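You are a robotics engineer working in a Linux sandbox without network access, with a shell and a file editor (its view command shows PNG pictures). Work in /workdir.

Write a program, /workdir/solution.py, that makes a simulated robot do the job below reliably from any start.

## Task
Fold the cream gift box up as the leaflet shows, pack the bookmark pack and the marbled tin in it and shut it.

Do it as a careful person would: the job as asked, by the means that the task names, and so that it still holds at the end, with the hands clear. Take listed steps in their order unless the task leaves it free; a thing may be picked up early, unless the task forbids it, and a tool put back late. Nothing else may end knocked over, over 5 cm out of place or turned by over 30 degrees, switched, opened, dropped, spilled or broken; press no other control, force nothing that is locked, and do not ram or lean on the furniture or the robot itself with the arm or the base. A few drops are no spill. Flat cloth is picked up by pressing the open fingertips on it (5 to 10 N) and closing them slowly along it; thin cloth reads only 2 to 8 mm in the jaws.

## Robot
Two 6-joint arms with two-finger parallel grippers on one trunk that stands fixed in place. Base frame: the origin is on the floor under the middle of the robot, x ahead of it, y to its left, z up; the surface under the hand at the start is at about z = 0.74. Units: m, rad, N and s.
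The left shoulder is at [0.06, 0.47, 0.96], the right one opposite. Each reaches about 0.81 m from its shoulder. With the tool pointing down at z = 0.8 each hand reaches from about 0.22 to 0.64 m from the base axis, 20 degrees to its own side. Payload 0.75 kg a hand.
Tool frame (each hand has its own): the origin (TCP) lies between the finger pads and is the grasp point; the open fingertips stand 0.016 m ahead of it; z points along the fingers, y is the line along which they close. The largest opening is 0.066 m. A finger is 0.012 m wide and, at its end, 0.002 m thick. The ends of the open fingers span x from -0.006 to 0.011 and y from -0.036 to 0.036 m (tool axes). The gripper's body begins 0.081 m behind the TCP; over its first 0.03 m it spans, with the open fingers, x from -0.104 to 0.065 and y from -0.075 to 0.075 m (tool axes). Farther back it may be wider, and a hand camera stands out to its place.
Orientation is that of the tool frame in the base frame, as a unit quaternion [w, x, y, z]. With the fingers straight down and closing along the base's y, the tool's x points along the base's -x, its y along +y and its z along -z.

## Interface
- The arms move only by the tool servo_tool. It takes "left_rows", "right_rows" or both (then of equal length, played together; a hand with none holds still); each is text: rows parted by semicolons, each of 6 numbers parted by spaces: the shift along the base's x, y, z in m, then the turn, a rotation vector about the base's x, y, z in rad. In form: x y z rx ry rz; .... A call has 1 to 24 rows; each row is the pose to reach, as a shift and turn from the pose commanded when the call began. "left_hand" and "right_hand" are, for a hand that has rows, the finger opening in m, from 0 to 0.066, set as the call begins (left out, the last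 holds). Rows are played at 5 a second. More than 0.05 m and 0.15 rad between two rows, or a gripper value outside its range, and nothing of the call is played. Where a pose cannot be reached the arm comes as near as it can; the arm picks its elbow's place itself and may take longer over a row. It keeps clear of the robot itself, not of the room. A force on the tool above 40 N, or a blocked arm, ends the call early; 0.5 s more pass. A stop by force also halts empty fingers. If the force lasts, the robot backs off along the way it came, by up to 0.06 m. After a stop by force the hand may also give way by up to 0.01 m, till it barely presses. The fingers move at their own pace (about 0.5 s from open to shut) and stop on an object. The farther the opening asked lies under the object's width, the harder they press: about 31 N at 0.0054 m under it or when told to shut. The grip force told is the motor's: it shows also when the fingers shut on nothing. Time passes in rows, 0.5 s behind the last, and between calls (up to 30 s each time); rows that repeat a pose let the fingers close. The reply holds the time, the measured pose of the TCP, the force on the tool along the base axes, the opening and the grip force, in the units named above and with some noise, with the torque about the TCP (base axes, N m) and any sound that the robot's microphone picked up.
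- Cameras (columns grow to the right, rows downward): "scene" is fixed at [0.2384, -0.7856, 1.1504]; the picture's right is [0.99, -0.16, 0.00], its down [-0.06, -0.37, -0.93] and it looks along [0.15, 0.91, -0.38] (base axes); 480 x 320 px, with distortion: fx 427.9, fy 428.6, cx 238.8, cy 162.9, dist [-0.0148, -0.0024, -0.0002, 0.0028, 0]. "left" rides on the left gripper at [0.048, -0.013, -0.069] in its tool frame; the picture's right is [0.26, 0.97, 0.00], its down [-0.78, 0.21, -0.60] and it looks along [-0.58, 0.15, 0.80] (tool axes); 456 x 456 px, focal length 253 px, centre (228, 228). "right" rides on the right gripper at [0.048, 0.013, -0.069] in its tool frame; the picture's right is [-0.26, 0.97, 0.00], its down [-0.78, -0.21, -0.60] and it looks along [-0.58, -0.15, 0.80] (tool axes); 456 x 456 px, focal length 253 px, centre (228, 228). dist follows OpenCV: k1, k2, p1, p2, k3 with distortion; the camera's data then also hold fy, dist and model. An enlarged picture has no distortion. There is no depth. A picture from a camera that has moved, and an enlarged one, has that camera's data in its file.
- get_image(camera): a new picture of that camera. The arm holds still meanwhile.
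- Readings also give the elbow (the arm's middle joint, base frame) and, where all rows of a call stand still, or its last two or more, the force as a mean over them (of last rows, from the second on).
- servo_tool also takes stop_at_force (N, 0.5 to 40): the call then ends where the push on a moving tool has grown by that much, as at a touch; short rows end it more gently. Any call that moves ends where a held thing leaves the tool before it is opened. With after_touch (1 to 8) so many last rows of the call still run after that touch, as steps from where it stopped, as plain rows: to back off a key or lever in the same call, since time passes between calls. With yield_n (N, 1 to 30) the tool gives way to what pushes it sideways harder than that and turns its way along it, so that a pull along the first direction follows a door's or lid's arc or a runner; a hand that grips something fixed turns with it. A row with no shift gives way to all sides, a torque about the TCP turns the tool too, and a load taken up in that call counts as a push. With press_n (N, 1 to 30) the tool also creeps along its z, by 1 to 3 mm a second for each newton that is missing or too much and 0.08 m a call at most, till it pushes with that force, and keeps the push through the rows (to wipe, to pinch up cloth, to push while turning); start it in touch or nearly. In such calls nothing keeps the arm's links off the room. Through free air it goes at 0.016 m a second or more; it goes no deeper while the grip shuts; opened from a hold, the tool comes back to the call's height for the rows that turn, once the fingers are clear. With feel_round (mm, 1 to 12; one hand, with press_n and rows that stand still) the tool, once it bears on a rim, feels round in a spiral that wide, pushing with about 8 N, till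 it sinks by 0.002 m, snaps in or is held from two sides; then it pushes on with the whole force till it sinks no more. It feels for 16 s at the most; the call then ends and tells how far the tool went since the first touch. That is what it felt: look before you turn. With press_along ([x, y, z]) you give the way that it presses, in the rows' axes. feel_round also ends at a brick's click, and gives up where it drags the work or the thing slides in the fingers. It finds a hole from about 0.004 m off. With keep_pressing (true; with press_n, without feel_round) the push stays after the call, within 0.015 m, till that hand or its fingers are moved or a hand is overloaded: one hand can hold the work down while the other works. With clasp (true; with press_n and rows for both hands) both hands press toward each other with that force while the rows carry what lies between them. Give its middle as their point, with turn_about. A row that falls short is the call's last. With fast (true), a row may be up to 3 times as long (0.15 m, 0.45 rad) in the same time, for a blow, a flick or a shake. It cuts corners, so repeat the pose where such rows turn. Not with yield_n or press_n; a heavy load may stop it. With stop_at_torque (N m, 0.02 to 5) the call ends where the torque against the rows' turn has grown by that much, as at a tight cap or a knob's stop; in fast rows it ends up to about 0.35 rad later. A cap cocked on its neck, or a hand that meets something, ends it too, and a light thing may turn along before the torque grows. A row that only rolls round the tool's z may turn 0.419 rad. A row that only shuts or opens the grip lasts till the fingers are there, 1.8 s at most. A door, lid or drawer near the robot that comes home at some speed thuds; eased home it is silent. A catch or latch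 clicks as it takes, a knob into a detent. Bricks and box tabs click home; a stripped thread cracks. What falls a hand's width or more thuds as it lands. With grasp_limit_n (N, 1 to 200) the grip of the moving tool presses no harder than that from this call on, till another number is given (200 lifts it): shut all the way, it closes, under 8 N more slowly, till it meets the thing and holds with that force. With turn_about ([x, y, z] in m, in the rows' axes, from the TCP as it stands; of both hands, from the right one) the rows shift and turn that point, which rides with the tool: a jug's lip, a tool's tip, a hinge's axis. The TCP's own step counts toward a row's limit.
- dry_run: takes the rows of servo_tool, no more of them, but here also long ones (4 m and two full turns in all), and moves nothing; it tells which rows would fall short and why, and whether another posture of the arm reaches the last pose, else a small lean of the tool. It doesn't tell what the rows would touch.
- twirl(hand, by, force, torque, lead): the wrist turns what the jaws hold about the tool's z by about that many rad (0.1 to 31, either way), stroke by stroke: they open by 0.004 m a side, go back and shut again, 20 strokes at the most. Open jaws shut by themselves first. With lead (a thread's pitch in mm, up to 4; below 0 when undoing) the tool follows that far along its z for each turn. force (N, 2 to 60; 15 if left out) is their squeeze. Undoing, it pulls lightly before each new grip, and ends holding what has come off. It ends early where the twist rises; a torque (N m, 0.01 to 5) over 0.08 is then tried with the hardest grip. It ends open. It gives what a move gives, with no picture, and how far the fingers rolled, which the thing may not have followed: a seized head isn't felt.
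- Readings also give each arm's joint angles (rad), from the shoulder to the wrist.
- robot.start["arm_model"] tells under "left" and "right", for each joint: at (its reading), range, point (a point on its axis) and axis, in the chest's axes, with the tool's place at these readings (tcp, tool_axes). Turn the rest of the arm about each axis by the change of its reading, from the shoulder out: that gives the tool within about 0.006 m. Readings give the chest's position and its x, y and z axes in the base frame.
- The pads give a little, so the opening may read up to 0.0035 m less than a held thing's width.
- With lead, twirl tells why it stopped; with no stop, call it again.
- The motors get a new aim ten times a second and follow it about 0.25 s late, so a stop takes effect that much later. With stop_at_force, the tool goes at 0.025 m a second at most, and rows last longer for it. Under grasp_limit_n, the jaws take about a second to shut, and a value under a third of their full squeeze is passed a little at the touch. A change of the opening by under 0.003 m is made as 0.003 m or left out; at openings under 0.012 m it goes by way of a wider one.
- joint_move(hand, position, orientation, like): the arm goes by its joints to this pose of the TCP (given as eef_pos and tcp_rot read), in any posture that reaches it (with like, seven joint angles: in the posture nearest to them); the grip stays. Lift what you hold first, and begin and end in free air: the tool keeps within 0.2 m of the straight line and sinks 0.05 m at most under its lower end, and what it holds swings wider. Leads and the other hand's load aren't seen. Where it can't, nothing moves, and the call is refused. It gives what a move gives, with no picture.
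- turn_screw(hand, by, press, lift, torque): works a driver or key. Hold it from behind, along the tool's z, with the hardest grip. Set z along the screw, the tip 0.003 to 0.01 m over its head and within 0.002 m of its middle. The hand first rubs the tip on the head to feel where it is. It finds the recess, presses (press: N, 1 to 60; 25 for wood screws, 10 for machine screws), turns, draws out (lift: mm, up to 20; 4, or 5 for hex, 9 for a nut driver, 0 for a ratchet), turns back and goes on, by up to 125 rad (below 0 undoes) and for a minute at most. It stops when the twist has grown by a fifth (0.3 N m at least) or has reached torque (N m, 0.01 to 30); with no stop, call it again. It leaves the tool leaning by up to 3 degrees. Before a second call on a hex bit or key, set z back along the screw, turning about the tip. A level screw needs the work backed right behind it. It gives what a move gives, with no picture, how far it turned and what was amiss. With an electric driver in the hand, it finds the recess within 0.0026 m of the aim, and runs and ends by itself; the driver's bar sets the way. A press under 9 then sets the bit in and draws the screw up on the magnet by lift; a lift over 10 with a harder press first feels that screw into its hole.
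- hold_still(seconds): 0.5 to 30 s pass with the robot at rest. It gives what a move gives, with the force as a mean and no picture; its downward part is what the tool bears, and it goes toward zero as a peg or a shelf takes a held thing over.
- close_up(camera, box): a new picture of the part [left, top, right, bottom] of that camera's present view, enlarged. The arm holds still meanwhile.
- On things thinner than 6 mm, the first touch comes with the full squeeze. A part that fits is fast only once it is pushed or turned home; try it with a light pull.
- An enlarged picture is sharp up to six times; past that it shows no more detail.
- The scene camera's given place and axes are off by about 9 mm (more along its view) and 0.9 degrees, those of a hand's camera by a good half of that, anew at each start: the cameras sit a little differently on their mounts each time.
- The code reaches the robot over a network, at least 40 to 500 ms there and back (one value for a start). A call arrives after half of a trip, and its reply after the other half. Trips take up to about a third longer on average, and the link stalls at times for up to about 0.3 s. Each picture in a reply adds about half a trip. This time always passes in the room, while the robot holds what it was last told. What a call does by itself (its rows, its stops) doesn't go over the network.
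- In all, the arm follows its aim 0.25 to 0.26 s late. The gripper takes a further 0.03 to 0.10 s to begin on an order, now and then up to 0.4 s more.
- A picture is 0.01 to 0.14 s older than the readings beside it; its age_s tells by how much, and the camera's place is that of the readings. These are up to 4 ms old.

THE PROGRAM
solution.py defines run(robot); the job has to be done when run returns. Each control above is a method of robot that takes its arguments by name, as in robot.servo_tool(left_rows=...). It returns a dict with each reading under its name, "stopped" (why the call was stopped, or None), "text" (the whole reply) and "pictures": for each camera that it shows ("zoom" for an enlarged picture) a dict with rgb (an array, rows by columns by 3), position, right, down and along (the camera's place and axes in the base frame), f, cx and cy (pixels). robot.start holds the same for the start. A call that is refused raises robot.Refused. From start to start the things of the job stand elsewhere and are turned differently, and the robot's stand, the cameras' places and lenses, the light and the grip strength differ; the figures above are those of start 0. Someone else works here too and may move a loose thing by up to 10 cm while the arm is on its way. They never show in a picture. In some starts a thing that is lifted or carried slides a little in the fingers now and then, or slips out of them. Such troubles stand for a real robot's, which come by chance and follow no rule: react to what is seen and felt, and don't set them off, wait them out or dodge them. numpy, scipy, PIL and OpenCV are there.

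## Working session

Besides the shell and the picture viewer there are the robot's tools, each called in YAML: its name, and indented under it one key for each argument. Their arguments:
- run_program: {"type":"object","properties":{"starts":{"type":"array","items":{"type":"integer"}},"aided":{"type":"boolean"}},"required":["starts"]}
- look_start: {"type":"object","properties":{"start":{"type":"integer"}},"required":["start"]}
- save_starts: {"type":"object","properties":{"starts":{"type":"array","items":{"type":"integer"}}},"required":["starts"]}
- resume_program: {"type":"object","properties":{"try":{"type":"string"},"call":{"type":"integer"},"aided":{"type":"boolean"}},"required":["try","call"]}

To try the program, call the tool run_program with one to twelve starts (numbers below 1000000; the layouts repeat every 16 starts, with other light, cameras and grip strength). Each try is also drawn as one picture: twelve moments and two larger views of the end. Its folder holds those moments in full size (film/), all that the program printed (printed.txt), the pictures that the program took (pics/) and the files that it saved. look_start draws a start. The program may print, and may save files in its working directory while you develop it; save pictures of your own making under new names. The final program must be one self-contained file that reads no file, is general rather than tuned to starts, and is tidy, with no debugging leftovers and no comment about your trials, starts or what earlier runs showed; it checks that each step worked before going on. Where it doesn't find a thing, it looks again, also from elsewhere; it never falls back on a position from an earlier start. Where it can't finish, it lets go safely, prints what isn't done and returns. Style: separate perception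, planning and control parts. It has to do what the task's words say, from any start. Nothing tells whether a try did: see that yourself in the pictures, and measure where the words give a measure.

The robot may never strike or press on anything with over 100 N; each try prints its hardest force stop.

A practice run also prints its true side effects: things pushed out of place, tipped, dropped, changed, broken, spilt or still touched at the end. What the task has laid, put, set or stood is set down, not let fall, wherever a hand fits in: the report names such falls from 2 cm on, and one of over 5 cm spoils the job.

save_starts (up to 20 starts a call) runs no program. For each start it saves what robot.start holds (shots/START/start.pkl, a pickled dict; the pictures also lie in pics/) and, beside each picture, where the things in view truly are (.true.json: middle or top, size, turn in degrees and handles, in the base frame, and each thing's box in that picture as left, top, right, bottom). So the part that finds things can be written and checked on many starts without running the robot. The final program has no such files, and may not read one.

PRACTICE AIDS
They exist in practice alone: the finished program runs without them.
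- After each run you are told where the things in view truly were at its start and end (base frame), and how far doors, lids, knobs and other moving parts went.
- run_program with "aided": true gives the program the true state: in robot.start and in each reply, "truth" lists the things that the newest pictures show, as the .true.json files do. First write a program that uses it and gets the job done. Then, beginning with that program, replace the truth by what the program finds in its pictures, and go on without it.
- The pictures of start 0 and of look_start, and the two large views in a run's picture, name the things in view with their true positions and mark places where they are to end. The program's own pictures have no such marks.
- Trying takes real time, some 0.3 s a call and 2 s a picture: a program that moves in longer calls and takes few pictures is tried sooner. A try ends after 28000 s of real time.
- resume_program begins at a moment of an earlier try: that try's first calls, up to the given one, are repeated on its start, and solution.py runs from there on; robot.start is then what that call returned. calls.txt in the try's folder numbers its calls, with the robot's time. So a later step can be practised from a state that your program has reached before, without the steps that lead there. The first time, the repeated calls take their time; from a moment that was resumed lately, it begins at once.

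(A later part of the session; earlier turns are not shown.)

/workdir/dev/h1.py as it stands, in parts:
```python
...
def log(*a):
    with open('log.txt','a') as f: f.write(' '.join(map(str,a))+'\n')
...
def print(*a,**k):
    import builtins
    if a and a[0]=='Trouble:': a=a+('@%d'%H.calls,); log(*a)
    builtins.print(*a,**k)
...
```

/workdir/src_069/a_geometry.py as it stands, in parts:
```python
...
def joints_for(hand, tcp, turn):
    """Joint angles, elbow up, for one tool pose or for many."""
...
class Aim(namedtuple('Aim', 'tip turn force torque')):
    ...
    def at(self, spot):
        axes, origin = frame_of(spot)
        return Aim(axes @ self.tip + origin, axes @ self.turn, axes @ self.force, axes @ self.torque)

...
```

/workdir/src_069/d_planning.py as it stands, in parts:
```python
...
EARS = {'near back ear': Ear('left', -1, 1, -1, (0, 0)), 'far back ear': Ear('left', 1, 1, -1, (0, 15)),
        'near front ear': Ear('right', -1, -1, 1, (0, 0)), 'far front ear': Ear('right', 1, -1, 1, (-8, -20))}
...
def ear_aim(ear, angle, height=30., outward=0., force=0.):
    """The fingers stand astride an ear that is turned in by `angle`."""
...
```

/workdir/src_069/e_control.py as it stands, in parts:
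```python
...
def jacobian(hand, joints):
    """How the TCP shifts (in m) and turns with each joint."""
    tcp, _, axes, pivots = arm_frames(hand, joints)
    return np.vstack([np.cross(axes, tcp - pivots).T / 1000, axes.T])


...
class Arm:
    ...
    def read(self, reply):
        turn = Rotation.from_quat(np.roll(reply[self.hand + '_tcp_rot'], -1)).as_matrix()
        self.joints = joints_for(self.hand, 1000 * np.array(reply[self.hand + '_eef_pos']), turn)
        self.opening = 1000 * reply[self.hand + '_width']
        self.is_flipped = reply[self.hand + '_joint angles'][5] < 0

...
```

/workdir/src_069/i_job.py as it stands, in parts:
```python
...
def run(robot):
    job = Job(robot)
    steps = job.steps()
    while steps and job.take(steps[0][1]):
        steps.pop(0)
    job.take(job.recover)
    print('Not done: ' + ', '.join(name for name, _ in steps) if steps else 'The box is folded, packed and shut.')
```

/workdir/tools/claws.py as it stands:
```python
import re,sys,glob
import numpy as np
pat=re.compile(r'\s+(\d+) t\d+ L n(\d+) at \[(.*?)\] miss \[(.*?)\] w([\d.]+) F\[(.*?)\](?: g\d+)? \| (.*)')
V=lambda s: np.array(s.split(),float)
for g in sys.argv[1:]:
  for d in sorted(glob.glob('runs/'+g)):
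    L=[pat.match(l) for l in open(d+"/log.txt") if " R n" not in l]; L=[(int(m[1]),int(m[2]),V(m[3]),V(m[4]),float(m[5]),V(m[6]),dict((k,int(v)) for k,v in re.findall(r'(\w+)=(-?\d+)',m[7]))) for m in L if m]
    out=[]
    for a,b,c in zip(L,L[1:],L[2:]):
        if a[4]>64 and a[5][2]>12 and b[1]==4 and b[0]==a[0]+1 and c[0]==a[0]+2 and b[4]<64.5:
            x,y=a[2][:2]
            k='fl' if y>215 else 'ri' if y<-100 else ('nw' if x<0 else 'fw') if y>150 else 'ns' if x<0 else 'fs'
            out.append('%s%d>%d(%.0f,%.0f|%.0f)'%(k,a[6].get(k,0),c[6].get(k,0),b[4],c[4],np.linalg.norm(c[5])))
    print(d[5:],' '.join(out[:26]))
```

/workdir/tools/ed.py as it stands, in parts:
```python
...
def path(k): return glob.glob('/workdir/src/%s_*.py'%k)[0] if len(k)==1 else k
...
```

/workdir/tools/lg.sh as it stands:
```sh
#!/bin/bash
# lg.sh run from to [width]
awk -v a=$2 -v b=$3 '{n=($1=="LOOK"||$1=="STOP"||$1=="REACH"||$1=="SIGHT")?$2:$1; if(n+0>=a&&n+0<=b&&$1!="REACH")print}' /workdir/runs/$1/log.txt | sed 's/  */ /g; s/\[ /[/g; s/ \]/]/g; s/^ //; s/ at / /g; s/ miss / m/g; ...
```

```bash
cd /workdir && cat > tmp/j1.py <<'EOF'
import sys; sys.path.insert(0,'/workdir')
import numpy as np
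src=''.join(open('/workdir/src/'+f).read()+'\n\n' for f in sorted(__import__('os').listdir('/workdir/src')) if f.endswith('.py'))
exec(src)
np.set_printoptions(precision=2,suppress=True,linewidth=200)
EOF
cat > tmp/j2.py <<'EOF'
exec(open('/workdir/tmp/j1.py').read())
for spot in ((396.4,12.3,2.1),(417.5,-.4,-.8),(392,18,-5),(380,-20,0)):
    print(spot)
    for a in (0,40,80,110,130,140,153):
        g=ear_aim(EARS['far front ear'],a).at(np.array(spot)); q=joints_for('right',g.tcp,g.turn)
        J=jacobian('right',q); 
        print(' ',a,g.tip,q,np.linalg.svd(J)[1][-1].round(3))
EOF
python3 tmp/j2.py; sed -n 1,110p src/a_geometry.py | sed -n 28,110p
```

```text
(396.4, 12.3, 2.1)
  0 [491.69 -89.48 770.  ] [ 0.62  0.86  1.19  0.36  0.93 -1.18] 0.112
  40 [464.35 -80.65 770.  ] [ 0.75  0.72  1.46  0.1   0.61 -0.24] 0.141
  80 [449.09 -56.31 770.  ] [ 0.86  0.85  1.17 -0.14  0.97  0.72] 0.112
  110 [450.19 -34.6  770.  ] [ 0.84  1.07  0.72 -0.01  1.35  1.16] 0.062
  130 [457.01 -21.7  770.  ] [0.8  1.22 0.43 0.12 1.51 1.45] 0.028
  140 [462.   -16.34 770.  ] [0.78 1.25 0.38 0.18 1.51 1.6 ] 0.022
  153 [469.73 -10.81 770.  ] [0.75 1.2  0.48 0.24 1.4  1.78] 0.034
(417.5, -0.4, -0.8)
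  0 [ 507.52 -106.87  770.  ] [ 0.58  0.86  1.18  0.36  0.93 -1.17] 0.112
  40 [480.67 -96.67 770.  ] [ 0.71  0.73  1.45  0.09  0.61 -0.22] 0.14
  80 [466.65 -71.59 770.  ] [ 0.82  0.86  1.15 -0.15  0.97  0.73] 0.111
  110 [468.85 -49.96 770.  ] [ 0.8   1.08  0.7  -0.01  1.36  1.16] 0.06
  130 [476.31 -37.43 770.  ] [0.76 1.24 0.39 0.12 1.52 1.46] 0.024
  140 [481.56 -32.32 770.  ] [0.74 1.27 0.33 0.18 1.53 1.62] 0.016
  153 [489.57 -27.19 770.  ] [0.71 1.22 0.45 0.24 1.41 1.8 ] 0.031
(392, 18, -5)
  0 [473.98 -94.77 770.  ] [ 0.64  0.78  1.34  0.36  0.81 -1.06] 0.127
  40 [447.95 -82.63 770.  ] [ 0.78  0.69  1.53  0.    0.56 -0.  ] 0.149
  80 [435.8  -56.59 770.  ] [ 0.88  0.83  1.2  -0.17  0.97  0.88] 0.116
  110 [439.58 -35.18 770.  ] [ 0.85  1.03  0.81 -0.01  1.3   1.29] 0.073
  130 [447.95 -23.24 770.  ] [0.81 1.11 0.64 0.12 1.39 1.57] 0.053
  140 [453.55 -18.53 770.  ] [0.79 1.12 0.64 0.18 1.35 1.71] 0.053
  153 [461.91 -13.99 770.  ] [0.76 1.09 0.72 0.24 1.26 1.88] 0.062
(380, -20, 0)
  0 [ 471.5 -125.2  770. ] [ 0.59  0.74  1.43  0.4   0.82 -1.24] 0.135
  40 [ 444.5  -115.37  770.  ] [ 0.72  0.62  1.66  0.11  0.51 -0.23] 0.156
  80 [430.14 -90.49 770.  ] [ 0.84  0.73  1.4  -0.16  0.85  0.77] 0.135
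  110 [432.03 -68.84 770.  ] [ 0.82  0.89  1.08 -0.01  1.17  1.18] 0.103
  130 [439.33 -56.2  770.  ] [0.78 0.96 0.95 0.12 1.25 1.44] 0.088
  140 [444.5  -51.03 770.  ] [0.76 0.97 0.93 0.19 1.23 1.57] 0.087
  153 [452.43 -45.78 770.  ] [0.73 0.96 0.97 0.26 1.16 1.73] 0.09
# ======================================================================================

DEG = np.pi / 180
UP = np.array([0., 0., 1.])
TABLE = 740.
HANDS = ('left', 'right')
SHOULDER = {'left': np.array([60., 470., 960.]), 'right': np.array([60., -470., 960.])}
UPPER_ARM = np.array([59.55, 0., 300.])
FOREARM = 300.
WRIST_TO_TCP = 199.8
TIP = np.array([2.5, 0., 16.])  # between the fingertips, in the tool frame
WIDE = 66.

# Balls (x, y, z, radius) that fill the hand, in the tool frame.
HAND_BALLS = np.array([(2, 25, 0, 16), (2, -25, 0, 16), (0, 30, -45, 30), (0, -30, -45, 30),
                       (0, 62, -100, 27), (0, -62, -100, 27), (-80, 0, -105, 26),
                       (45, 0, -90, 24), (0, 0, -140, 45), (0, 0, -200, 45)], float)


def sind(angle):
    return np.sin(angle * DEG)


def cosd(angle):
    return np.cos(angle * DEG)


def heading(angle):
    return np.array([cosd(angle), sind(angle)])


def wrapped(angle):
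    return (angle + 180) % 360 - 180


def unit(vector):
    return vector / np.maximum(np.linalg.norm(vector, axis=-1, keepdims=True), 1e-9)


def rotation(vector):
    return Rotation.from_rotvec(vector).as_matrix()


def rotvec(matrix):
    return Rotation.from_matrix(matrix).as_rotvec()


def about(axis, radians):
    """Rotation matrices about coordinate axis 0, 1 or 2."""
    i, j = (axis + 1) % 3, (axis + 2) % 3
    matrix = np.zeros(np.shape(radians) + (3, 3))
    matrix[..., axis, axis] = 1
    matrix[..., i, i] = matrix[..., j, j] = np.cos(radians)
    matrix[..., j, i] = np.sin(radians)
    matrix[..., i, j] = -np.sin(radians)
    return matrix


def frame_of(spot):
    """Axes and origin of one spot or of many."""
    spot = np.asarray(spot, float)
    return about(2, spot[..., 2] * DEG), spot * [1, 1, 0] + TABLE * UP


def to_world(spot, points):
    axes, origin = frame_of(spot)
    return np.atleast_2d(points) @ np.swapaxes(axes, -1, -2) + origin[..., None, :]


def to_local(spot, points):
    axes, origin = frame_of(spot)
    return (points - origin) @ axes


def grid(*axes):
    return np.stack(np.meshgrid(*axes, indexing='ij'), -1).reshape(-1, len(axes)).astype(float)


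def arm_frames(hand, joints):
    """The TCP, the tool's axes, and each joint's axis and a point on it."""
    turns = list(itertools.accumulate(map(about, (2, 1, 1, 2, 1, 2), joints), np.matmul))
    shoulder = SHOULDER[hand]
    elbow = shoulder + turns[1] @ UPPER_ARM
```

```bash
cd /workdir && F='s/ (g[0-9]+|t[0-9]+)//g; s/ (nbe|fbe)=[0-9\/~-]+//g'; tools/lg.sh 069_start34 381 415 300 | sed -E "$F" | cut -c1-200; echo; tools/lg.sh 069_start47 283 317 300 | sed -E "$F" | cut -c1-200
```

```text
LOOK 381 r box ok=1 q=0.78 n=146 tries=1 cpu0.6 spot [391.3 17.5 -5.2] d[-0.9 0.3 -0.] bias [0.4 -0.2 -0.5] err [-2.3 -2.6 -0.2] fr=2/0~1 ri=4/7~3 in=-5/-1~4 ns=86/85~2 nfe=85/84~1 fs=86/85~1 ffe=84/8
382 R n5 [-0.7 -183.1 57.1] m[-0.7 -2.4 -2.9] w0.0 F[1. 2. 4.] | ri=7 ns=85 nfe=84 fs=85 ffe=84
383 R n3 [1.4 -182.6 36.1] m[1.4 -1.8 -1.9] w0.0 F[-6. -3. 5.] | ri=7 ns=85 nfe=84 fs=85 ffe=84
384 L n11 [-3.8 3.8 40.4] m[-3.8 -1.2 1.4] w30.1 F[0. 1. 3.] | ri=7 ns=85 nfe=84 fs=85 ffe=84
385 L n3 [-2.6 3.9 17.3] m[-2.6 -1.1 0.3] w30.1 F[-7. 6. 5.] | ri=7 ns=85 nfe=84 fs=85 ffe=84
386 L n4 [-1.8 3.8 6.6] m[-1.8 -1.2 1.6] w30.4 F[-6. 6. 20.] | ri=7 ns=85 nfe=84 fs=85 ffe=84
387 R n9 [-0.5 -149.3 31.6] m[-0.5 3.9 1.1] w0.0 F[-0. -1. -7.] | ri=10 ns=85 nfe=84 fs=85 ffe=84
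388 R n6 [-2.2 -97.9 70.7] m[-2.2 3.3 0.9] w44.5 F[-6. -6. 3.] | ri=10 ns=85 nfe=84 fs=85 ffe=84
389 R n4 [-0. -70.4 70.6] m[-0. 0.6 0.1] w44.5 F[-7. -7. 3.] | ri=10 ns=85 nfe=84 fs=85 ffe=84
390 R n2 [-0.9 -59.4 62.8] m[-0.9 -0.6 -0.9] w44.5 F[-7. -8. 2.] | ri=10 ns=85 nfe=84 fs=85 ffe=84
391 R n2 [1.5 -58.4 43.7] m[1.5 -5.1 -5.2] w44.5 F[-6. -8. 2.] | ri=10 ns=85 nfe=84 fs=85 ffe=84
392 L n5 [-0.2 99.8 70.4] m[-0.2 -0.2 -2.6] w30.1 F[9. -4. -5.] | ri=10 ns=85 nfe=84 fs=85 ffe=84
393 L n2 [1.5 106.2 16.6] m[1.5 0.2 -0.4] w59.9 F[-4. 3. 4.] | ri=10 ns=85 nfe=84 fs=85 ffe=84
394 L n4 [2.1 106.3 6.6] m[2.1 0.3 1.6] w60.3 F[-3. 2. 19.] | ri=10 ns=85 nfe=84 fs=85 ffe=84
395 R n2 [0.8 -52.3 41.7] m[0.8 0.4 -0.4] w44.5 F[-7. -10. 2.] | ri=10 ns=85 nfe=84 fs=85 ffe=84
396 R n3 [0.6 -52.8 35.5] m[0.6 -0.3 -0.1] w39.4 F[-9. -12. 2.] | ri=10 ns=85 nfe=84 fs=85 ffe=84
397 R n2 [0.2 -55.1 23.3] m[0.2 0.9 1.8] w27.4 F[-8. -13. 2.] | ri=10 ns=85 nfe=84 fs=85 ffe=84
398 R n7 [0.1 -62.5 13.1] m[0.1 0.7 -6.2] w0.0 F[7. 10. -2.] | ri=10 ns=85 nfe=84 fs=85 ffe=84
399 R n6 [-0.4 -65.5 16.7] m[-0.4 -2.3 -1.9] w0.0 F[9. 13. -5.] | ri=10 ns=85 nfe=84 fs=85 ffe=84
400 R n5 [1.8 -62. 21.9] m[1.8 1.2 2.9] w0.0 F[-8. -13. 2.] | ri=10 ns=85 nfe=84 fs=85 ffe=84
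401 R n7 [-2.6 -65.3 3.7] m[-2.6 -2.1 -15.3] w0.0 F[9. 16. -5.] | ri=10 ns=85 nfe=84 fs=85 ffe=84
402 R n6 [-2.5 -66.7 2.1] m[-2.5 -3.5 -12.9] w0.0 F[1. 1. 0.] | ri=10 ns=85 nfe=84 fs=85 ffe=84
403 R n5 [-1.4 -65.4 13.1] m[-1.4 -2.1 -1.5] w0.0 F[9. 14. -5.] | ri=10 ns=85 nfe=84 fs=85 ffe=84
404 R n5 [0.4 -62.1 18.9] m[0.4 1.2 3.9] w0.0 F[-8. -12. 2.] | ri=10 ns=85 nfe=84 fs=85 ffe=84
405 R n7 [-2.4 -64.8 1.2] m[-2.4 -1.6 -13.8] w0.0 F[9. 15. -5.] | ri=10 ns=85 nfe=84 fs=85 ffe=84
406 R n6 [-2. -63.8 1.1] m[-2. -0.5 -9.9] w0.0 F[7. 12. 5.] | ri=10 ns=85 nfe=84 fs=85 ffe=84
407 R n5 [-0.4 -64.7 8.7] m[-0.4 -1.4 -1.9] w0.0 F[8. 13. -6.] | ri=10 ns=85 nfe=84 fs=85 ffe=84
408 R n5 [-0. -61.8 13.8] m[-0. 1.4 2.8] w0.0 F[-7. -11. 2.] | ri=10 ns=85 nfe=84 fs=85 ffe=84
409 R n7 [-1.6 -63.2 1.2] m[-1.6 0. -9.8] w0.0 F[8. 13. -1.] | ri=10 ns=85 nfe=84 fs=85 ffe=84
410 R n6 [-1.6 -63.2 1.] m[-1.6 0. -6.] w0.0 F[6. 11. 9.] | ri=10 ns=85 nfe=84 fs=85 ffe=84
411 R n2 [-1.5 -63.2 1.1] m[-1.5 0. 0.1] w0.0 F[6. 9. 6.] | ri=10 ns=85 nfe=84 fs=85 ffe=84
412 R n4 [0.1 -66.2 1.2] m[0.1 -2.9 0.2] w23.4 F[-1. -2. 4.] | ri=10 ns=85 nfe=84 fs=85 ffe=84
413 R n3 [1.4 -62.4 69.4] m[1.4 0.9 -1.8] w23.9 F[1. 1. -5.] | ri=10 nfe=84 fs=85 ffe=84
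414 L n3 [0.5 107.2 71.] m[0.5 1.2 -0.2] w59.9 F[8. -4. -6.] | ri=10 ns=85 nfe=84 fs=85 ffe=84
415 L n10 [-85.3 247. 220.5] m[-1.5 1. -1.5] w66.1 F[8. -4. -0.] | ri=10 ns=85 nfe=84 fs=85 ffe=84

283 R n3 [-0. -150. 79.] m[-0. 0. -1.] w65.7 F[2. 1. 4.] | ri=6 ns=82 nfe=84 fs=84 ffe=81
284 R n5 [-0.4 -181.4 61.1] m[-0.4 0.3 -1.3] w7.3 F[2. 2. 4.] | ri=6 ns=82 nfe=84 fs=84 ffe=81
285 R n3 [0.7 -182.6 39.5] m[0.7 -0.9 -0.9] w7.3 F[1. -0. 3.] | ri=6 ns=82 nfe=84 fs=84 ffe=81
286 L n11 [-1.8 5.5 39.9] m[-1.8 0.5 0.9] w29.6 F[1. -2. 4.] | ri=6 ns=82 nfe=84 fs=84 ffe=81
287 L n3 [-1.4 4.6 17.8] m[-1.4 -0.4 0.8] w29.6 F[-5. 5. 5.] | ri=6 ns=82 nfe=84 fs=84 ffe=81
288 L n4 [-0.1 3.2 5.7] m[-0.1 -1.8 0.7] w29.5 F[1. -0. 15.] | ri=6 ns=82 nfe=84 fs=84 ffe=81
289 R n8 [0.3 -151.8 33.9] m[0.3 -1.7 -3.3] w7.8 F[-2. -2. -8.] | fr=11 ri=16 in=6 ns=82 nfe=84 fs=84 ffe=81
290 R n6 [-0.8 -98.4 69.3] m[-0.8 2.9 -0.5] w43.8 F[-6. -5. 2.] | ri=8 ns=82 nfe=84 fs=84 ffe=81
291 R n4 [-0.6 -70.8 70.8] m[-0.6 0.2 0.2] w43.8 F[-6. -7. 3.] | ri=8 ns=82 nfe=84 fs=84 ffe=81
292 R n2 [-2.5 -58.1 63.5] m[-2.5 0.7 -0.1] w43.8 F[-7. -7. 2.] | ri=8 ns=82 nfe=84 fs=84 ffe=81
293 R n2 [0.5 -59.2 43.5] m[0.5 -5.8 -5.4] w43.8 F[-8. -8. 1.] | ri=8 ns=82 nfe=84 fs=84 ffe=81
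294 L n5 [2.2 101.1 71.5] m[2.2 1.1 -1.5] w29.6 F[7. -5. -6.] | ri=8 ns=81 nfe=84 fs=84 ffe=81
295 L n2 [2.3 105.7 19.3] m[2.3 -0.3 2.3] w59.6 F[-3. 1. 4.] | ri=8 ns=81 nfe=84 fs=84 ffe=81
296 L n4 [2. 106.6 5.8] m[2. 0.6 0.8] w59.7 F[-4. 1. 16.] | ri=8 ns=81 nfe=84 fs=84 ffe=81
297 R n2 [1.2 -54.1 41.7] m[1.2 -1.3 -0.3] w43.8 F[-8. -10. 2.] | ri=8 ns=81 nfe=84 fs=84 ffe=81
298 R n3 [0.7 -51.4 35.9] m[0.7 1. 0.3] w38.8 F[-8. -11. 3.] | ri=8 ns=81 nfe=84 fs=84 ffe=81
299 R n2 [0.6 -55.3 23.6] m[0.6 0.7 2.] w26.8 F[-8. -12. 2.] | ri=8 ns=81 nfe=84 fs=84 ffe=81
300 R n7 [1.3 -61.1 13.4] m[1.3 2.1 -5.8] w0.0 F[7. 10. -2.] | ri=8 ns=81 nfe=84 fs=84 ffe=81
301 R n6 [0.1 -65.2 15.3] m[0.1 -2. -3.3] w0.0 F[8. 11. -5.] | ri=8 ns=81 nfe=84 fs=84 ffe=81
302 R n5 [0.5 -62.4 21.7] m[0.5 0.9 2.7] w0.0 F[-8. -12. 2.] | ri=8 ns=81 nfe=84 fs=84 ffe=81
303 R n7 [-0.4 -63.9 5.7] m[-0.4 -0.6 -13.3] w0.0 F[11. 14. -5.] | ri=8 ns=81 nfe=84 fs=84 ffe=81
304 R n6 [-1.5 -65.6 1.5] m[-1.5 -2.3 -13.5] w0.0 F[6. 10. 2.] | ri=8 ns=81 nfe=84 fs=84 ffe=81
305 R n5 [-0.6 -64.7 11.5] m[-0.6 -1.5 -3.1] w0.0 F[7. 9. -5.] | ri=8 ns=81 nfe=84 fs=84 ffe=81
306 R n5 [2.1 -62.3 18.3] m[2.1 0.9 3.3] w0.0 F[-8. -12. 2.] | ri=8 ns=81 nfe=84 fs=84 ffe=81
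307 R n7 [-0.8 -64.1 1.8] m[-0.8 -0.8 -13.2] w0.0 F[9. 14. -5.] | ri=8 ns=81 nfe=84 fs=84 ffe=81
308 R n6 [0.5 -63.5 1.7] m[0.5 -0.3 -9.3] w0.0 F[-2. -3. 5.] | ri=8 ns=81 nfe=84 fs=84 ffe=81
309 R n5 [-0.2 -63.9 6.8] m[-0.2 -0.7 -3.8] w0.0 F[11. 13. -5.] | ri=8 ns=81 nfe=84 fs=84 ffe=81
310 R n5 [2.2 -61.9 14.2] m[2.2 1.4 3.2] w0.0 F[-8. -11. 3.] | ri=8 ns=81 nfe=84 fs=84 ffe=81
311 R n7 [-0.2 -62.7 1.7] m[-0.2 0.5 -9.3] w0.0 F[8. 12. -2.] | ri=8 ns=81 nfe=84 fs=84 ffe=81
312 R n6 [0.5 -62.2 1.7] m[0.5 1.1 -5.3] w0.0 F[7. 10. 8.] | ri=8 ns=81 nfe=84 fs=84 ffe=81
313 R n2 [0.5 -62.1 1.8] m[0.5 1.1 0.] w0.0 F[8. 10. 4.] | ri=8 ns=81 nfe=84 fs=84 ffe=81
314 R n4 [-0.6 -59.7 2.] m[-0.6 3.6 0.3] w23.4 F[8. 11. 1.] | ri=8 ns=81 nfe=83 fs=84 ffe=81
315 R n3 [0.9 -63.8 69.] m[0.9 -0.5 -3.8] w24.0 F[-0. 0. -6.] | ri=8 nfe=83 fs=84 ffe=81
316 L n3 [-1.3 107.8 69.7] m[-1.3 1.8 -3.1] w59.6 F[6. -4. -5.] | ri=8 ns=81 nfe=83 fs=84 ffe=81
317 L n10 [-62.7 258.3 219.6] m[0.3 -0.3 -2.4] w65.6 F[5. -4. -1.] | ri=8 ns=81 nfe=83 fs=84 ffe=81
```

```bash
cd /workdir && for r in 069_start32 069_start34 069_start42 069_start47 069_start37 069_start41 065_start18 065_start22 065_start28 065_start31; do echo $r; python3 - $r <<'EOF'
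import sys,re,subprocess
L=subprocess.run(['tools/lg.sh',sys.argv[1],'0','999','500'],capture_output=True,text=True).stdout.split('\n')
raw=open('runs/%s/log.txt'%sys.argv[1]).read()
c7=int(re.search(r'== STEP 7 .* call (\d+)',raw).group(1)); c8=int(re.search(r'== STEP 8 .* call (\d+)',raw).group(1))
num=lambda l:int(re.search(r'\d+',l).group()) if l else 0
L=[l for l in L if c7<num(l)<=c8]
for i,l in enumerate(L):
    if l.startswith('LOOK'):
        print('   ',l[:22],re.findall(r'q=\S+',l),re.findall(r'(?:fr|ri|in)=\S+',l))
    elif re.search(r' R n\d+ \[\S+ -1[45]\d',l) and 'w6' not in l:
        for m in L[i:i+2]: print('      ',re.sub(r' (ns|fs|nfe|ffe|nbe|fbe)=\S+','',m))
EOF
done
```

```text
069_start32
    LOOK 294 r box ok=1 q= ['q=0.79'] ['fr=5/0~3', 'ri=8/8~4']
    LOOK 297 r box ok=1 q= ['q=0.65'] ['fr=3/0~2', 'ri=5/8~3', 'in=-4/-1~4']
       303 t577 R n9 [-0.5 -155.9 27.9] m[-0.5 -3.4 -4.1] w0.0 F[-4. -7. -6.] g22 | fr=4 ri=22 in=8
       304 t579 R n6 [1.6 -100.3 70.] m[1.6 0.9 0.2] w44.2 F[-6. -8. 3.] g0 | fr=57 ri=36 in=12
    LOOK 327 r box ok=1 q= ['q=0.85'] ['fr=90/90~1', 'ri=80/79~5', 'in=98/100~5']
069_start34
    LOOK 378 r box ok=1 q= ['q=0.88'] ['fr=4/0~2', 'ri=6/7~4', 'in=-3/-1~4']
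    LOOK 381 r box ok=1 q= ['q=0.78'] ['fr=2/0~1', 'ri=4/7~3', 'in=-5/-1~4']
       387 t670 R n9 [-0.5 -149.3 31.6] m[-0.5 3.9 1.1] w0.0 F[-0. -1. -7.] g20 | ri=10
       388 t672 R n6 [-2.2 -97.9 70.7] m[-2.2 3.3 0.9] w44.5 F[-6. -6. 3.] g0 | ri=10
    LOOK 421 r box ok=1 q= ['q=0.84'] ['ri=8/10~4']
    LOOK 424 r box ok=1 q= ['q=0.77'] ['ri=6/10~3', 'in=-2/0~4']
       430 t752 R n10 [1.5 -151.1 34.4] m[1.5 -0.3 -0.4] w0.0 F[-2. -6. -5.] g20 | fr=9 ri=23 in=9
       431 t754 R n6 [2.7 -100.1 70.1] m[2.7 1.1 0.3] w44.1 F[-7. -8. 4.] g0 | fr=62 ri=31 in=9
    LOOK 462 r box ok=1 q= ['q=0.85'] ['fr=90/90~1', 'ri=80/79~4', 'in=99/100~4']
069_start42
    LOOK 352 r box ok=1 q= ['q=0.81'] ['ri=8/7~4']
    LOOK 355 r box ok=1 q= ['q=0.81'] ['ri=6/7~3', 'in=-2/0~4']
       361 t570 R n10 [1. -152.6 34.5] m[1. -2.9 -2.2] w0.0 F[1. -4. -6.] g23 | fr=9 ri=20 in=9
       362 t572 R n6 [-0.4 -99.9 70.1] m[-0.4 1.4 0.3] w44.2 F[-6. -6. 4.] g0 | fr=59 ri=33 in=11
    LOOK 388 r box ok=1 q= ['q=0.81'] ['fr=90/90~1', 'ri=80/80~5', 'in=98/99~5']
069_start47
    LOOK 275 r box ok=1 q= ['q=0.74'] ['fr=6/0~3', 'ri=12/6~4', 'in=2/-1~4']
    LOOK 278 r box ok=0 q= ['q=0.50'] ['fr=4/0~2', 'ri=10/6~4']
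    LOOK 281 r box ok=1 q= ['q=0.72'] ['fr=5/0~2', 'ri=10/6~4']
       289 t485 R n8 [0.3 -151.8 33.9] m[0.3 -1.7 -3.3] w7.8 F[-2. -2. -8.] g1 | fr=11 ri=16 in=6
       290 t486 R n6 [-0.8 -98.4 69.3] m[-0.8 2.9 -0.5] w43.8 F[-6. -5. 2.] g0 | ri=8
    LOOK 323 r box ok=1 q= ['q=0.76'] ['fr=6/-0~3', 'ri=11/8~4']
    LOOK 326 r box ok=1 q= ['q=0.73'] ['fr=2/-0~2', 'ri=6/8~3', 'in=-3/1~4']
       332 t564 R n8 [0.7 -156.4 26.8] m[0.7 -4.1 -5.1] w0.0 F[-4. -7. -6.] g18 | fr=5 ri=19 in=8
       333 t566 R n6 [2.8 -101.5 70.4] m[2.8 -0.3 0.6] w43.5 F[-6. -7. 4.] g0 | fr=58 ri=31 in=11
    LOOK 366 r box ok=1 q= ['q=0.69'] ['fr=89/90~1', 'ri=80/80~4', 'in=98/99~4']
069_start37
    LOOK 315 r box ok=1 q= ['q=0.81'] ['ri=8/9~4']
    LOOK 318 r box ok=1 q= ['q=0.80'] ['ri=6/9~3', 'in=-2/-1~4']
       324 t509 R n10 [-2. -151.4 35.5] m[-2. -1.2 -0.3] w0.0 F[-3. -6. -6.] g26 | fr=10 ri=24 in=8
       325 t510 R n6 [-0.9 -100.6 69.4] m[-0.9 0.6 -0.4] w43.8 F[-6. -8. 4.] g0 | fr=60 ri=32 in=9
    LOOK 350 r box ok=1 q= ['q=0.92'] ['fr=90/90~1', 'ri=79/80~4', 'in=97/99~3']
069_start41
    LOOK 265 r box ok=1 q= ['q=0.78'] ['fr=2/1~2', 'ri=8/8~4']
    LOOK 268 r box ok=1 q= ['q=0.73'] ['fr=2/1~1', 'ri=6/8~3', 'in=-2/-1~4']
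       274 t529 R n9 [-2.5 -154.1 29.9] m[-2.5 -1.2 -1.] w0.0 F[-1. -6. -5.] g26 | fr=8 ri=20 in=7
       275 t531 R n6 [-1.4 -100.9 68.8] m[-1.4 0.4 -1.] w44.0 F[-6. -9. 4.] g0 | fr=58 ri=35 in=10
    LOOK 302 r box ok=1 q= ['q=0.88'] ['fr=90/90~1', 'ri=80/81~4', 'in=98/98~4']
065_start18
    LOOK 315 r box ok=1 q= ['q=0.84'] ['ri=7/7~4']
    LOOK 318 r box ok=1 q= ['q=0.84'] ['ri=6/7~3', 'in=-2/-0~4']
       324 t513 R n9 [3.2 -154.1 34.5] m[3.2 -3.6 -0.8] w0.0 F[-2. -4. -6.] | fr=10 ri=19 in=8
       325 t515 R n6 [3.7 -104.1 70.9] m[3.7 -2.9 1.1] w43.7 F[-7. -8. 3.] | fr=59 ri=28 in=11
    LOOK 356 r box ok=1 q= ['q=0.90'] ['fr=90/89~1', 'ri=80/82~5', 'in=98/97~5']
065_start22
    LOOK 292 r box ok=1 q= ['q=0.70'] ['ri=7/5~4']
    LOOK 295 r box ok=1 q= ['q=0.84'] ['ri=5/5~3', 'in=-3/-0~4']
       301 t478 R n9 [-0.2 -155.5 31.4] m[-0.2 -4.2 -2.6] w0.0 F[-4. -8. -5.] | fr=8 ri=17 in=10
       302 t479 R n6 [-0.3 -101.2 71.4] m[-0.3 0. 1.6] w43.6 F[-7. -8. 4.] | fr=60 ri=28 in=13
    LOOK 334 r box ok=1 q= ['q=0.83'] ['fr=90/90~1', 'ri=80/80~5', 'in=98/99~5']
065_start28
    LOOK 269 r box ok=1 q= ['q=0.78'] ['ri=8/6~4', 'in=0/4~5']
    LOOK 272 r box ok=1 q= ['q=0.78'] ['ri=6/6~3', 'in=-2/4~4']
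       278 t479 R n9 [-0.9 -152.4 33.4] m[-0.9 -2.5 -2.8] w0.0 F[-3. -6. -5.] | fr=8 ri=18 in=14
       279 t481 R n6 [-0.1 -100.9 70.7] m[-0.1 0.3 0.9] w43.5 F[-7. -7. 3.] | fr=60 ri=27 in=16
    LOOK 308 r box ok=1 q= ['q=0.86'] ['fr=54/51~1', 'ri=54/54~4', 'in=55/59~4']
    LOOK 313 r box ok=1 q= ['q=0.85'] ['fr=51/51~1', 'ri=48/54~3', 'in=56/59~4']
    LOOK 316 r box ok=1 q= ['q=0.86'] ['fr=52/51~1', 'ri=49/54~2', 'in=57/59~4']
    LOOK 338 r box ok=1 q= ['q=0.90'] ['fr=53/51~1', 'ri=51/49~3', 'in=53/56~4']
    LOOK 341 r box ok=1 q= ['q=0.79'] ['fr=53/51~2', 'ri=51/49~3', 'in=53/56~4']
    LOOK 375 r box ok=1 q= ['q=0.88'] ['fr=90/90~1', 'ri=80/81~5', 'in=98/98~5']
065_start31
    LOOK 262 r box ok=1 q= ['q=0.83'] ['fr=2/1~2', 'ri=8/7~5']
    LOOK 265 r box ok=1 q= ['q=0.79'] ['fr=2/1~1', 'ri=6/7~3', 'in=-2/-0~4']
       271 t474 R n10 [0.4 -151.8 36.8] m[0.4 -3.1 -1.3] w0.0 F[-2. -4. -7.] | fr=11 ri=20 in=9
       272 t476 R n6 [3.2 -103.1 69.3] m[3.2 -1.8 -0.5] w43.5 F[-6. -9. 4.] | fr=58 ri=30 in=12
    LOOK 303 r box ok=1 q= ['q=0.86'] ['fr=89/90~1', 'ri=81/80~4', 'in=99/99~4']
```

```bash
cd /workdir && F='s/ (t[0-9]+)//g; s/ (nbe|fbe)=[0-9\/~-]+//g'; tools/lg.sh 069_start37 160 182 300 | sed -E "$F" | cut -c1-200; python3 tools/claws.py '069*'; grep SIGHT runs/069_start37/log.txt | head -12
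```

```text
LOOK 160 l box ok=1 q=0.90 n=93 tries=1 cpu0.5 spot [423.5 149.5 -0.5] d[3.3 -1.1 0.9] bias [-0.2 0.1 -0.1] err [4.3 0. -0.3] ns=53/52~1
161 L n1 [-92.2 -0.5 61.3] m[0.5 -0.5 1.] w65.7 F[-5. 5. 2.] g0 | ns=52
162 L n7 [-92.5 0.9 2.8] m[0.2 0.9 0.3] w65.4 F[-0. -0. 22.] g0 | ns=52
163 L n4 [-87.8 2. 2.8] m[2. 2. 0.3] w51.7 F[2. -1. 17.] g3 | ns=59
164 L n6 [-69.3 1.5 11.1] m[-3.2 1.5 0.6] w20.2 F[-10. 7. 23.] g5 | ns=138 nfe=-5
165 L n24 [-68.7 1.5 10.7] m[-2.6 1.5 0.2] w18.6 F[-3. 1. 17.] g6 | ns=141 nfe=-14
166 L n1 [-68.7 1.5 10.7] m[-2.6 1.5 0.2] w18.6 F[-3. 1. 18.] g5 | ns=141 nfe=-14
167 L n1 [-72.5 1.8 12.2] m[-2.1 1.8 0.2] w25.7 F[6. -4. 11.] g0 | ns=125
168 L n5 [-75.2 0.6 16.2] m[3.3 0.6 2.1] w37.3 F[-7. 6. 6.] g0 | ns=109
STOP 168 row 2 (left hand): 40 N (the readings are from after the stop); 
169 L n1 [-76. 0.7 15.7] m[-0.9 0.1 -2.5] w31.3 F[10. -7. -4.] g1 | ns=112
170 L n5 [-46.6 0.9 50.2] m[0.4 0.7 -3.1] w66.0 F[-12. 8. 3.] g0 | ns=82
171 L n2 [-45.1 1. 64.2] m[1.9 0.7 -5.4] w66.0 F[1. -0. -6.] g0 | ns=82
172 L n7 [-95.5 119. 219.] m[-0.9 -0.6 -3.] w66.0 F[6. -4. 2.] g0 | ns=82
173 L n3 [-95. 121. 193.1] m[-0.4 1.4 -6.9] w66.0 F[0. -1. 4.] g0 | ns=82
174 R n2 [-90.9 -421.7 222.3] m[-1.1 -1.4 0.3] w65.7 F[-0. -0. -5.] g0 | ns=82
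175 R n3 [-88.4 -420.1 199.6] m[1.3 0.2 -0.4] w65.7 F[2. 1. 4.] g0 | ns=82
176 L n6 [-107.7 0.6 97.3] m[2.8 0.6 2.8] w66.0 F[-5. 7. 1.] g0 | ns=82
177 L n3 [-108.4 1.7 73.8] m[2.1 1.7 1.3] w66.0 F[2. -1. 4.] g0 | ns=82
LOOK 178 l box ok=1 q=0.81 n=110 tries=1 cpu0.9 spot [434.5 147. -0.] d[11. -2.5 0.5] bias [-0.7 0.2 -0.3] err [5. 0.5 -0.4] ns=82/82~0
179 L n5 [112.3 18.5 98.7] m[1.8 3.5 4.2] w66.0 F[-14. 10. -1.] g0 | ns=82
180 L n3 [112.5 15.7 77.3] m[2. 0.7 4.8] w66.0 F[2. -1. 4.] g0 | ns=82
LOOK 181 l box ok=1 q=0.89 n=81 tries=1 cpu0.5 spot [435.2 145.2 0.3] d[0.6 -1.8 0.3] bias [-0.3 1. -0.1] err [5.7 -1.3 -0.] ns=82/82~2
182 L n2 [113. 15.3 23.1] m[1.3 0.3 2.] w66.0 F[-16. 9. 4.] g0 | ns=82
069_start32 ns0>43(60,55|19) ns17>77(59,47|19) ns36>111(58,33|19) ns57>140(52,23|26) fs0>42(57,53|18) fs16>74(59,47|19) fs35>116(58,28|18) fs62>138(50,24|19) ri0>28(60,57|21) nw0>0(57,38|13) nw0>60(57,48|21) fw0>60(57,49|17) fw27>116(61,32|21) fl0>0(64,36|12) fl0>60(58,49|21) fl27>103(57,36|19) fl44>119(50,28|8)
069_start34 ns0>42(59,52|18) ns17>72(58,44|18) ns35>116(60,30|15) ns59>137(54,24|22) fs0>44(61,56|19) fs18>76(58,46|16) fs36>131(57,18|13) fs66>140(48,21|18) ri0>28(60,56|18) nw0>61(58,49|18) nw27>109(59,34|20) fw0>20(61,0|6) fw20>114(59,29|18) fw82>148(46,18|17) fl0>22(60,44|13) fl22>98(62,35|16) fl38>107(50,34|18)
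069_start37 ns0>43(59,54|20) ns17>64(56,41|19) ns34>106(59,37|20) ns52>138(52,20|26) fs0>43(59,54|21) fs16>72(58,47|19) fs33>112(57,30|20) fs56>137(49,23|21) ri0>30(63,59|24) nw0>8(58,41|18) nw8>63(56,47|22) nw28>117(59,29|17) fw0>58(56,48|18) fl0>0(63,38|13) fl0>3(59,40|14) fl3>24(61,45|16) fl24>101(58,38|17) fl46>112(49,33|19)
069_start41 ns0>41(60,51|18) ns17>72(58,44|18) ns34>112(58,31|17) ns58>139(52,23|25) fs0>43(58,54|20) fs17>75(57,47|18) fs35>111(58,34|18) fs59>138(52,25|20) ri0>28(61,57|19) nw0>23(59,44|18) nw23>109(60,34|16) fw0>21(58,43|15) fw21>127(56,20|11) fl0>3(54,33|13) fl4>70(58,43|19) fl34>106(54,34|19)
069_start42 ns0>7(57,36|10) ns7>62(59,50|18) ns27>92(58,42|20) ns36>121(54,24|16) ns60>138(50,24|24) ns85>130(45,19|15) fs0>44(59,55|19) fs17>75(58,46|16) fs36>126(53,21|15) fs62>138(51,23|17) ri0>27(59,55|17) nw0>6(55,39|11) nw6>65(59,48|20) nw29>111(57,32|16) fw0>18(60,33|14) fw18>111(60,31|15) fw83>153(38,16|16) fl0>5(58,40|12) fl5>65(60,49|16) fl29>103(56,36|17)
069_start47 ns0>43(62,53|19) ns17>67(63,44|16) ns34>110(56,32|14) ns54>138(54,22|16) fs0>42(59,52|16) fs18>78(59,47|16) fs36>127(57,23|17) fs65>137(51,24|17) ri0>25(60,53|18) nw0>0(57,33|10) nw0>0(59,39|10) nw0>20(60,33|12) nw20>100(59,37|19) fw0>57(59,46|15) fw29>151(61,14|15) fl0>0(60,36|12) fl2>62(58,49|21) fl27>105(56,35|18)
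SIGHT 6 l False [ 548.   316.  -163.1] [522.5 221.5 -15.4]
SIGHT 9 l False [ 548.   316.  -163.1] [522.5 221.5 -15.4]
SIGHT 12 l False [ 548.   316.  -163.1] [522.5 221.5 -15.4]
SIGHT 15 l False [ 548.   316.  -163.1] [522.5 221.5 -15.4]
SIGHT 18 l False [ 548.   316.  -163.1] [522.5 221.5 -15.4]
SIGHT 24 l True [525.6 229.6 -14.2] [522.5 221.5 -15.4]
SIGHT 27 l True [528.2 229.7 -15.1] [522.5 221.5 -15.4]
SIGHT 30 l True [528.4 229.4 -15.5] [522.5 221.5 -15.4]
SIGHT 33 l True [529.8 231.8 -15.2] [522.5 221.5 -15.4]
SIGHT 36 l True [530.9 231.9 -15. ] [522.4 221.6 -15.3]
SIGHT 47 r True [524.7 220.6 -16.5] [522.5 221.5 -15.4]
SIGHT 50 r True [525.9 220.1 -16.2] [522.5 221.5 -15.4]
```

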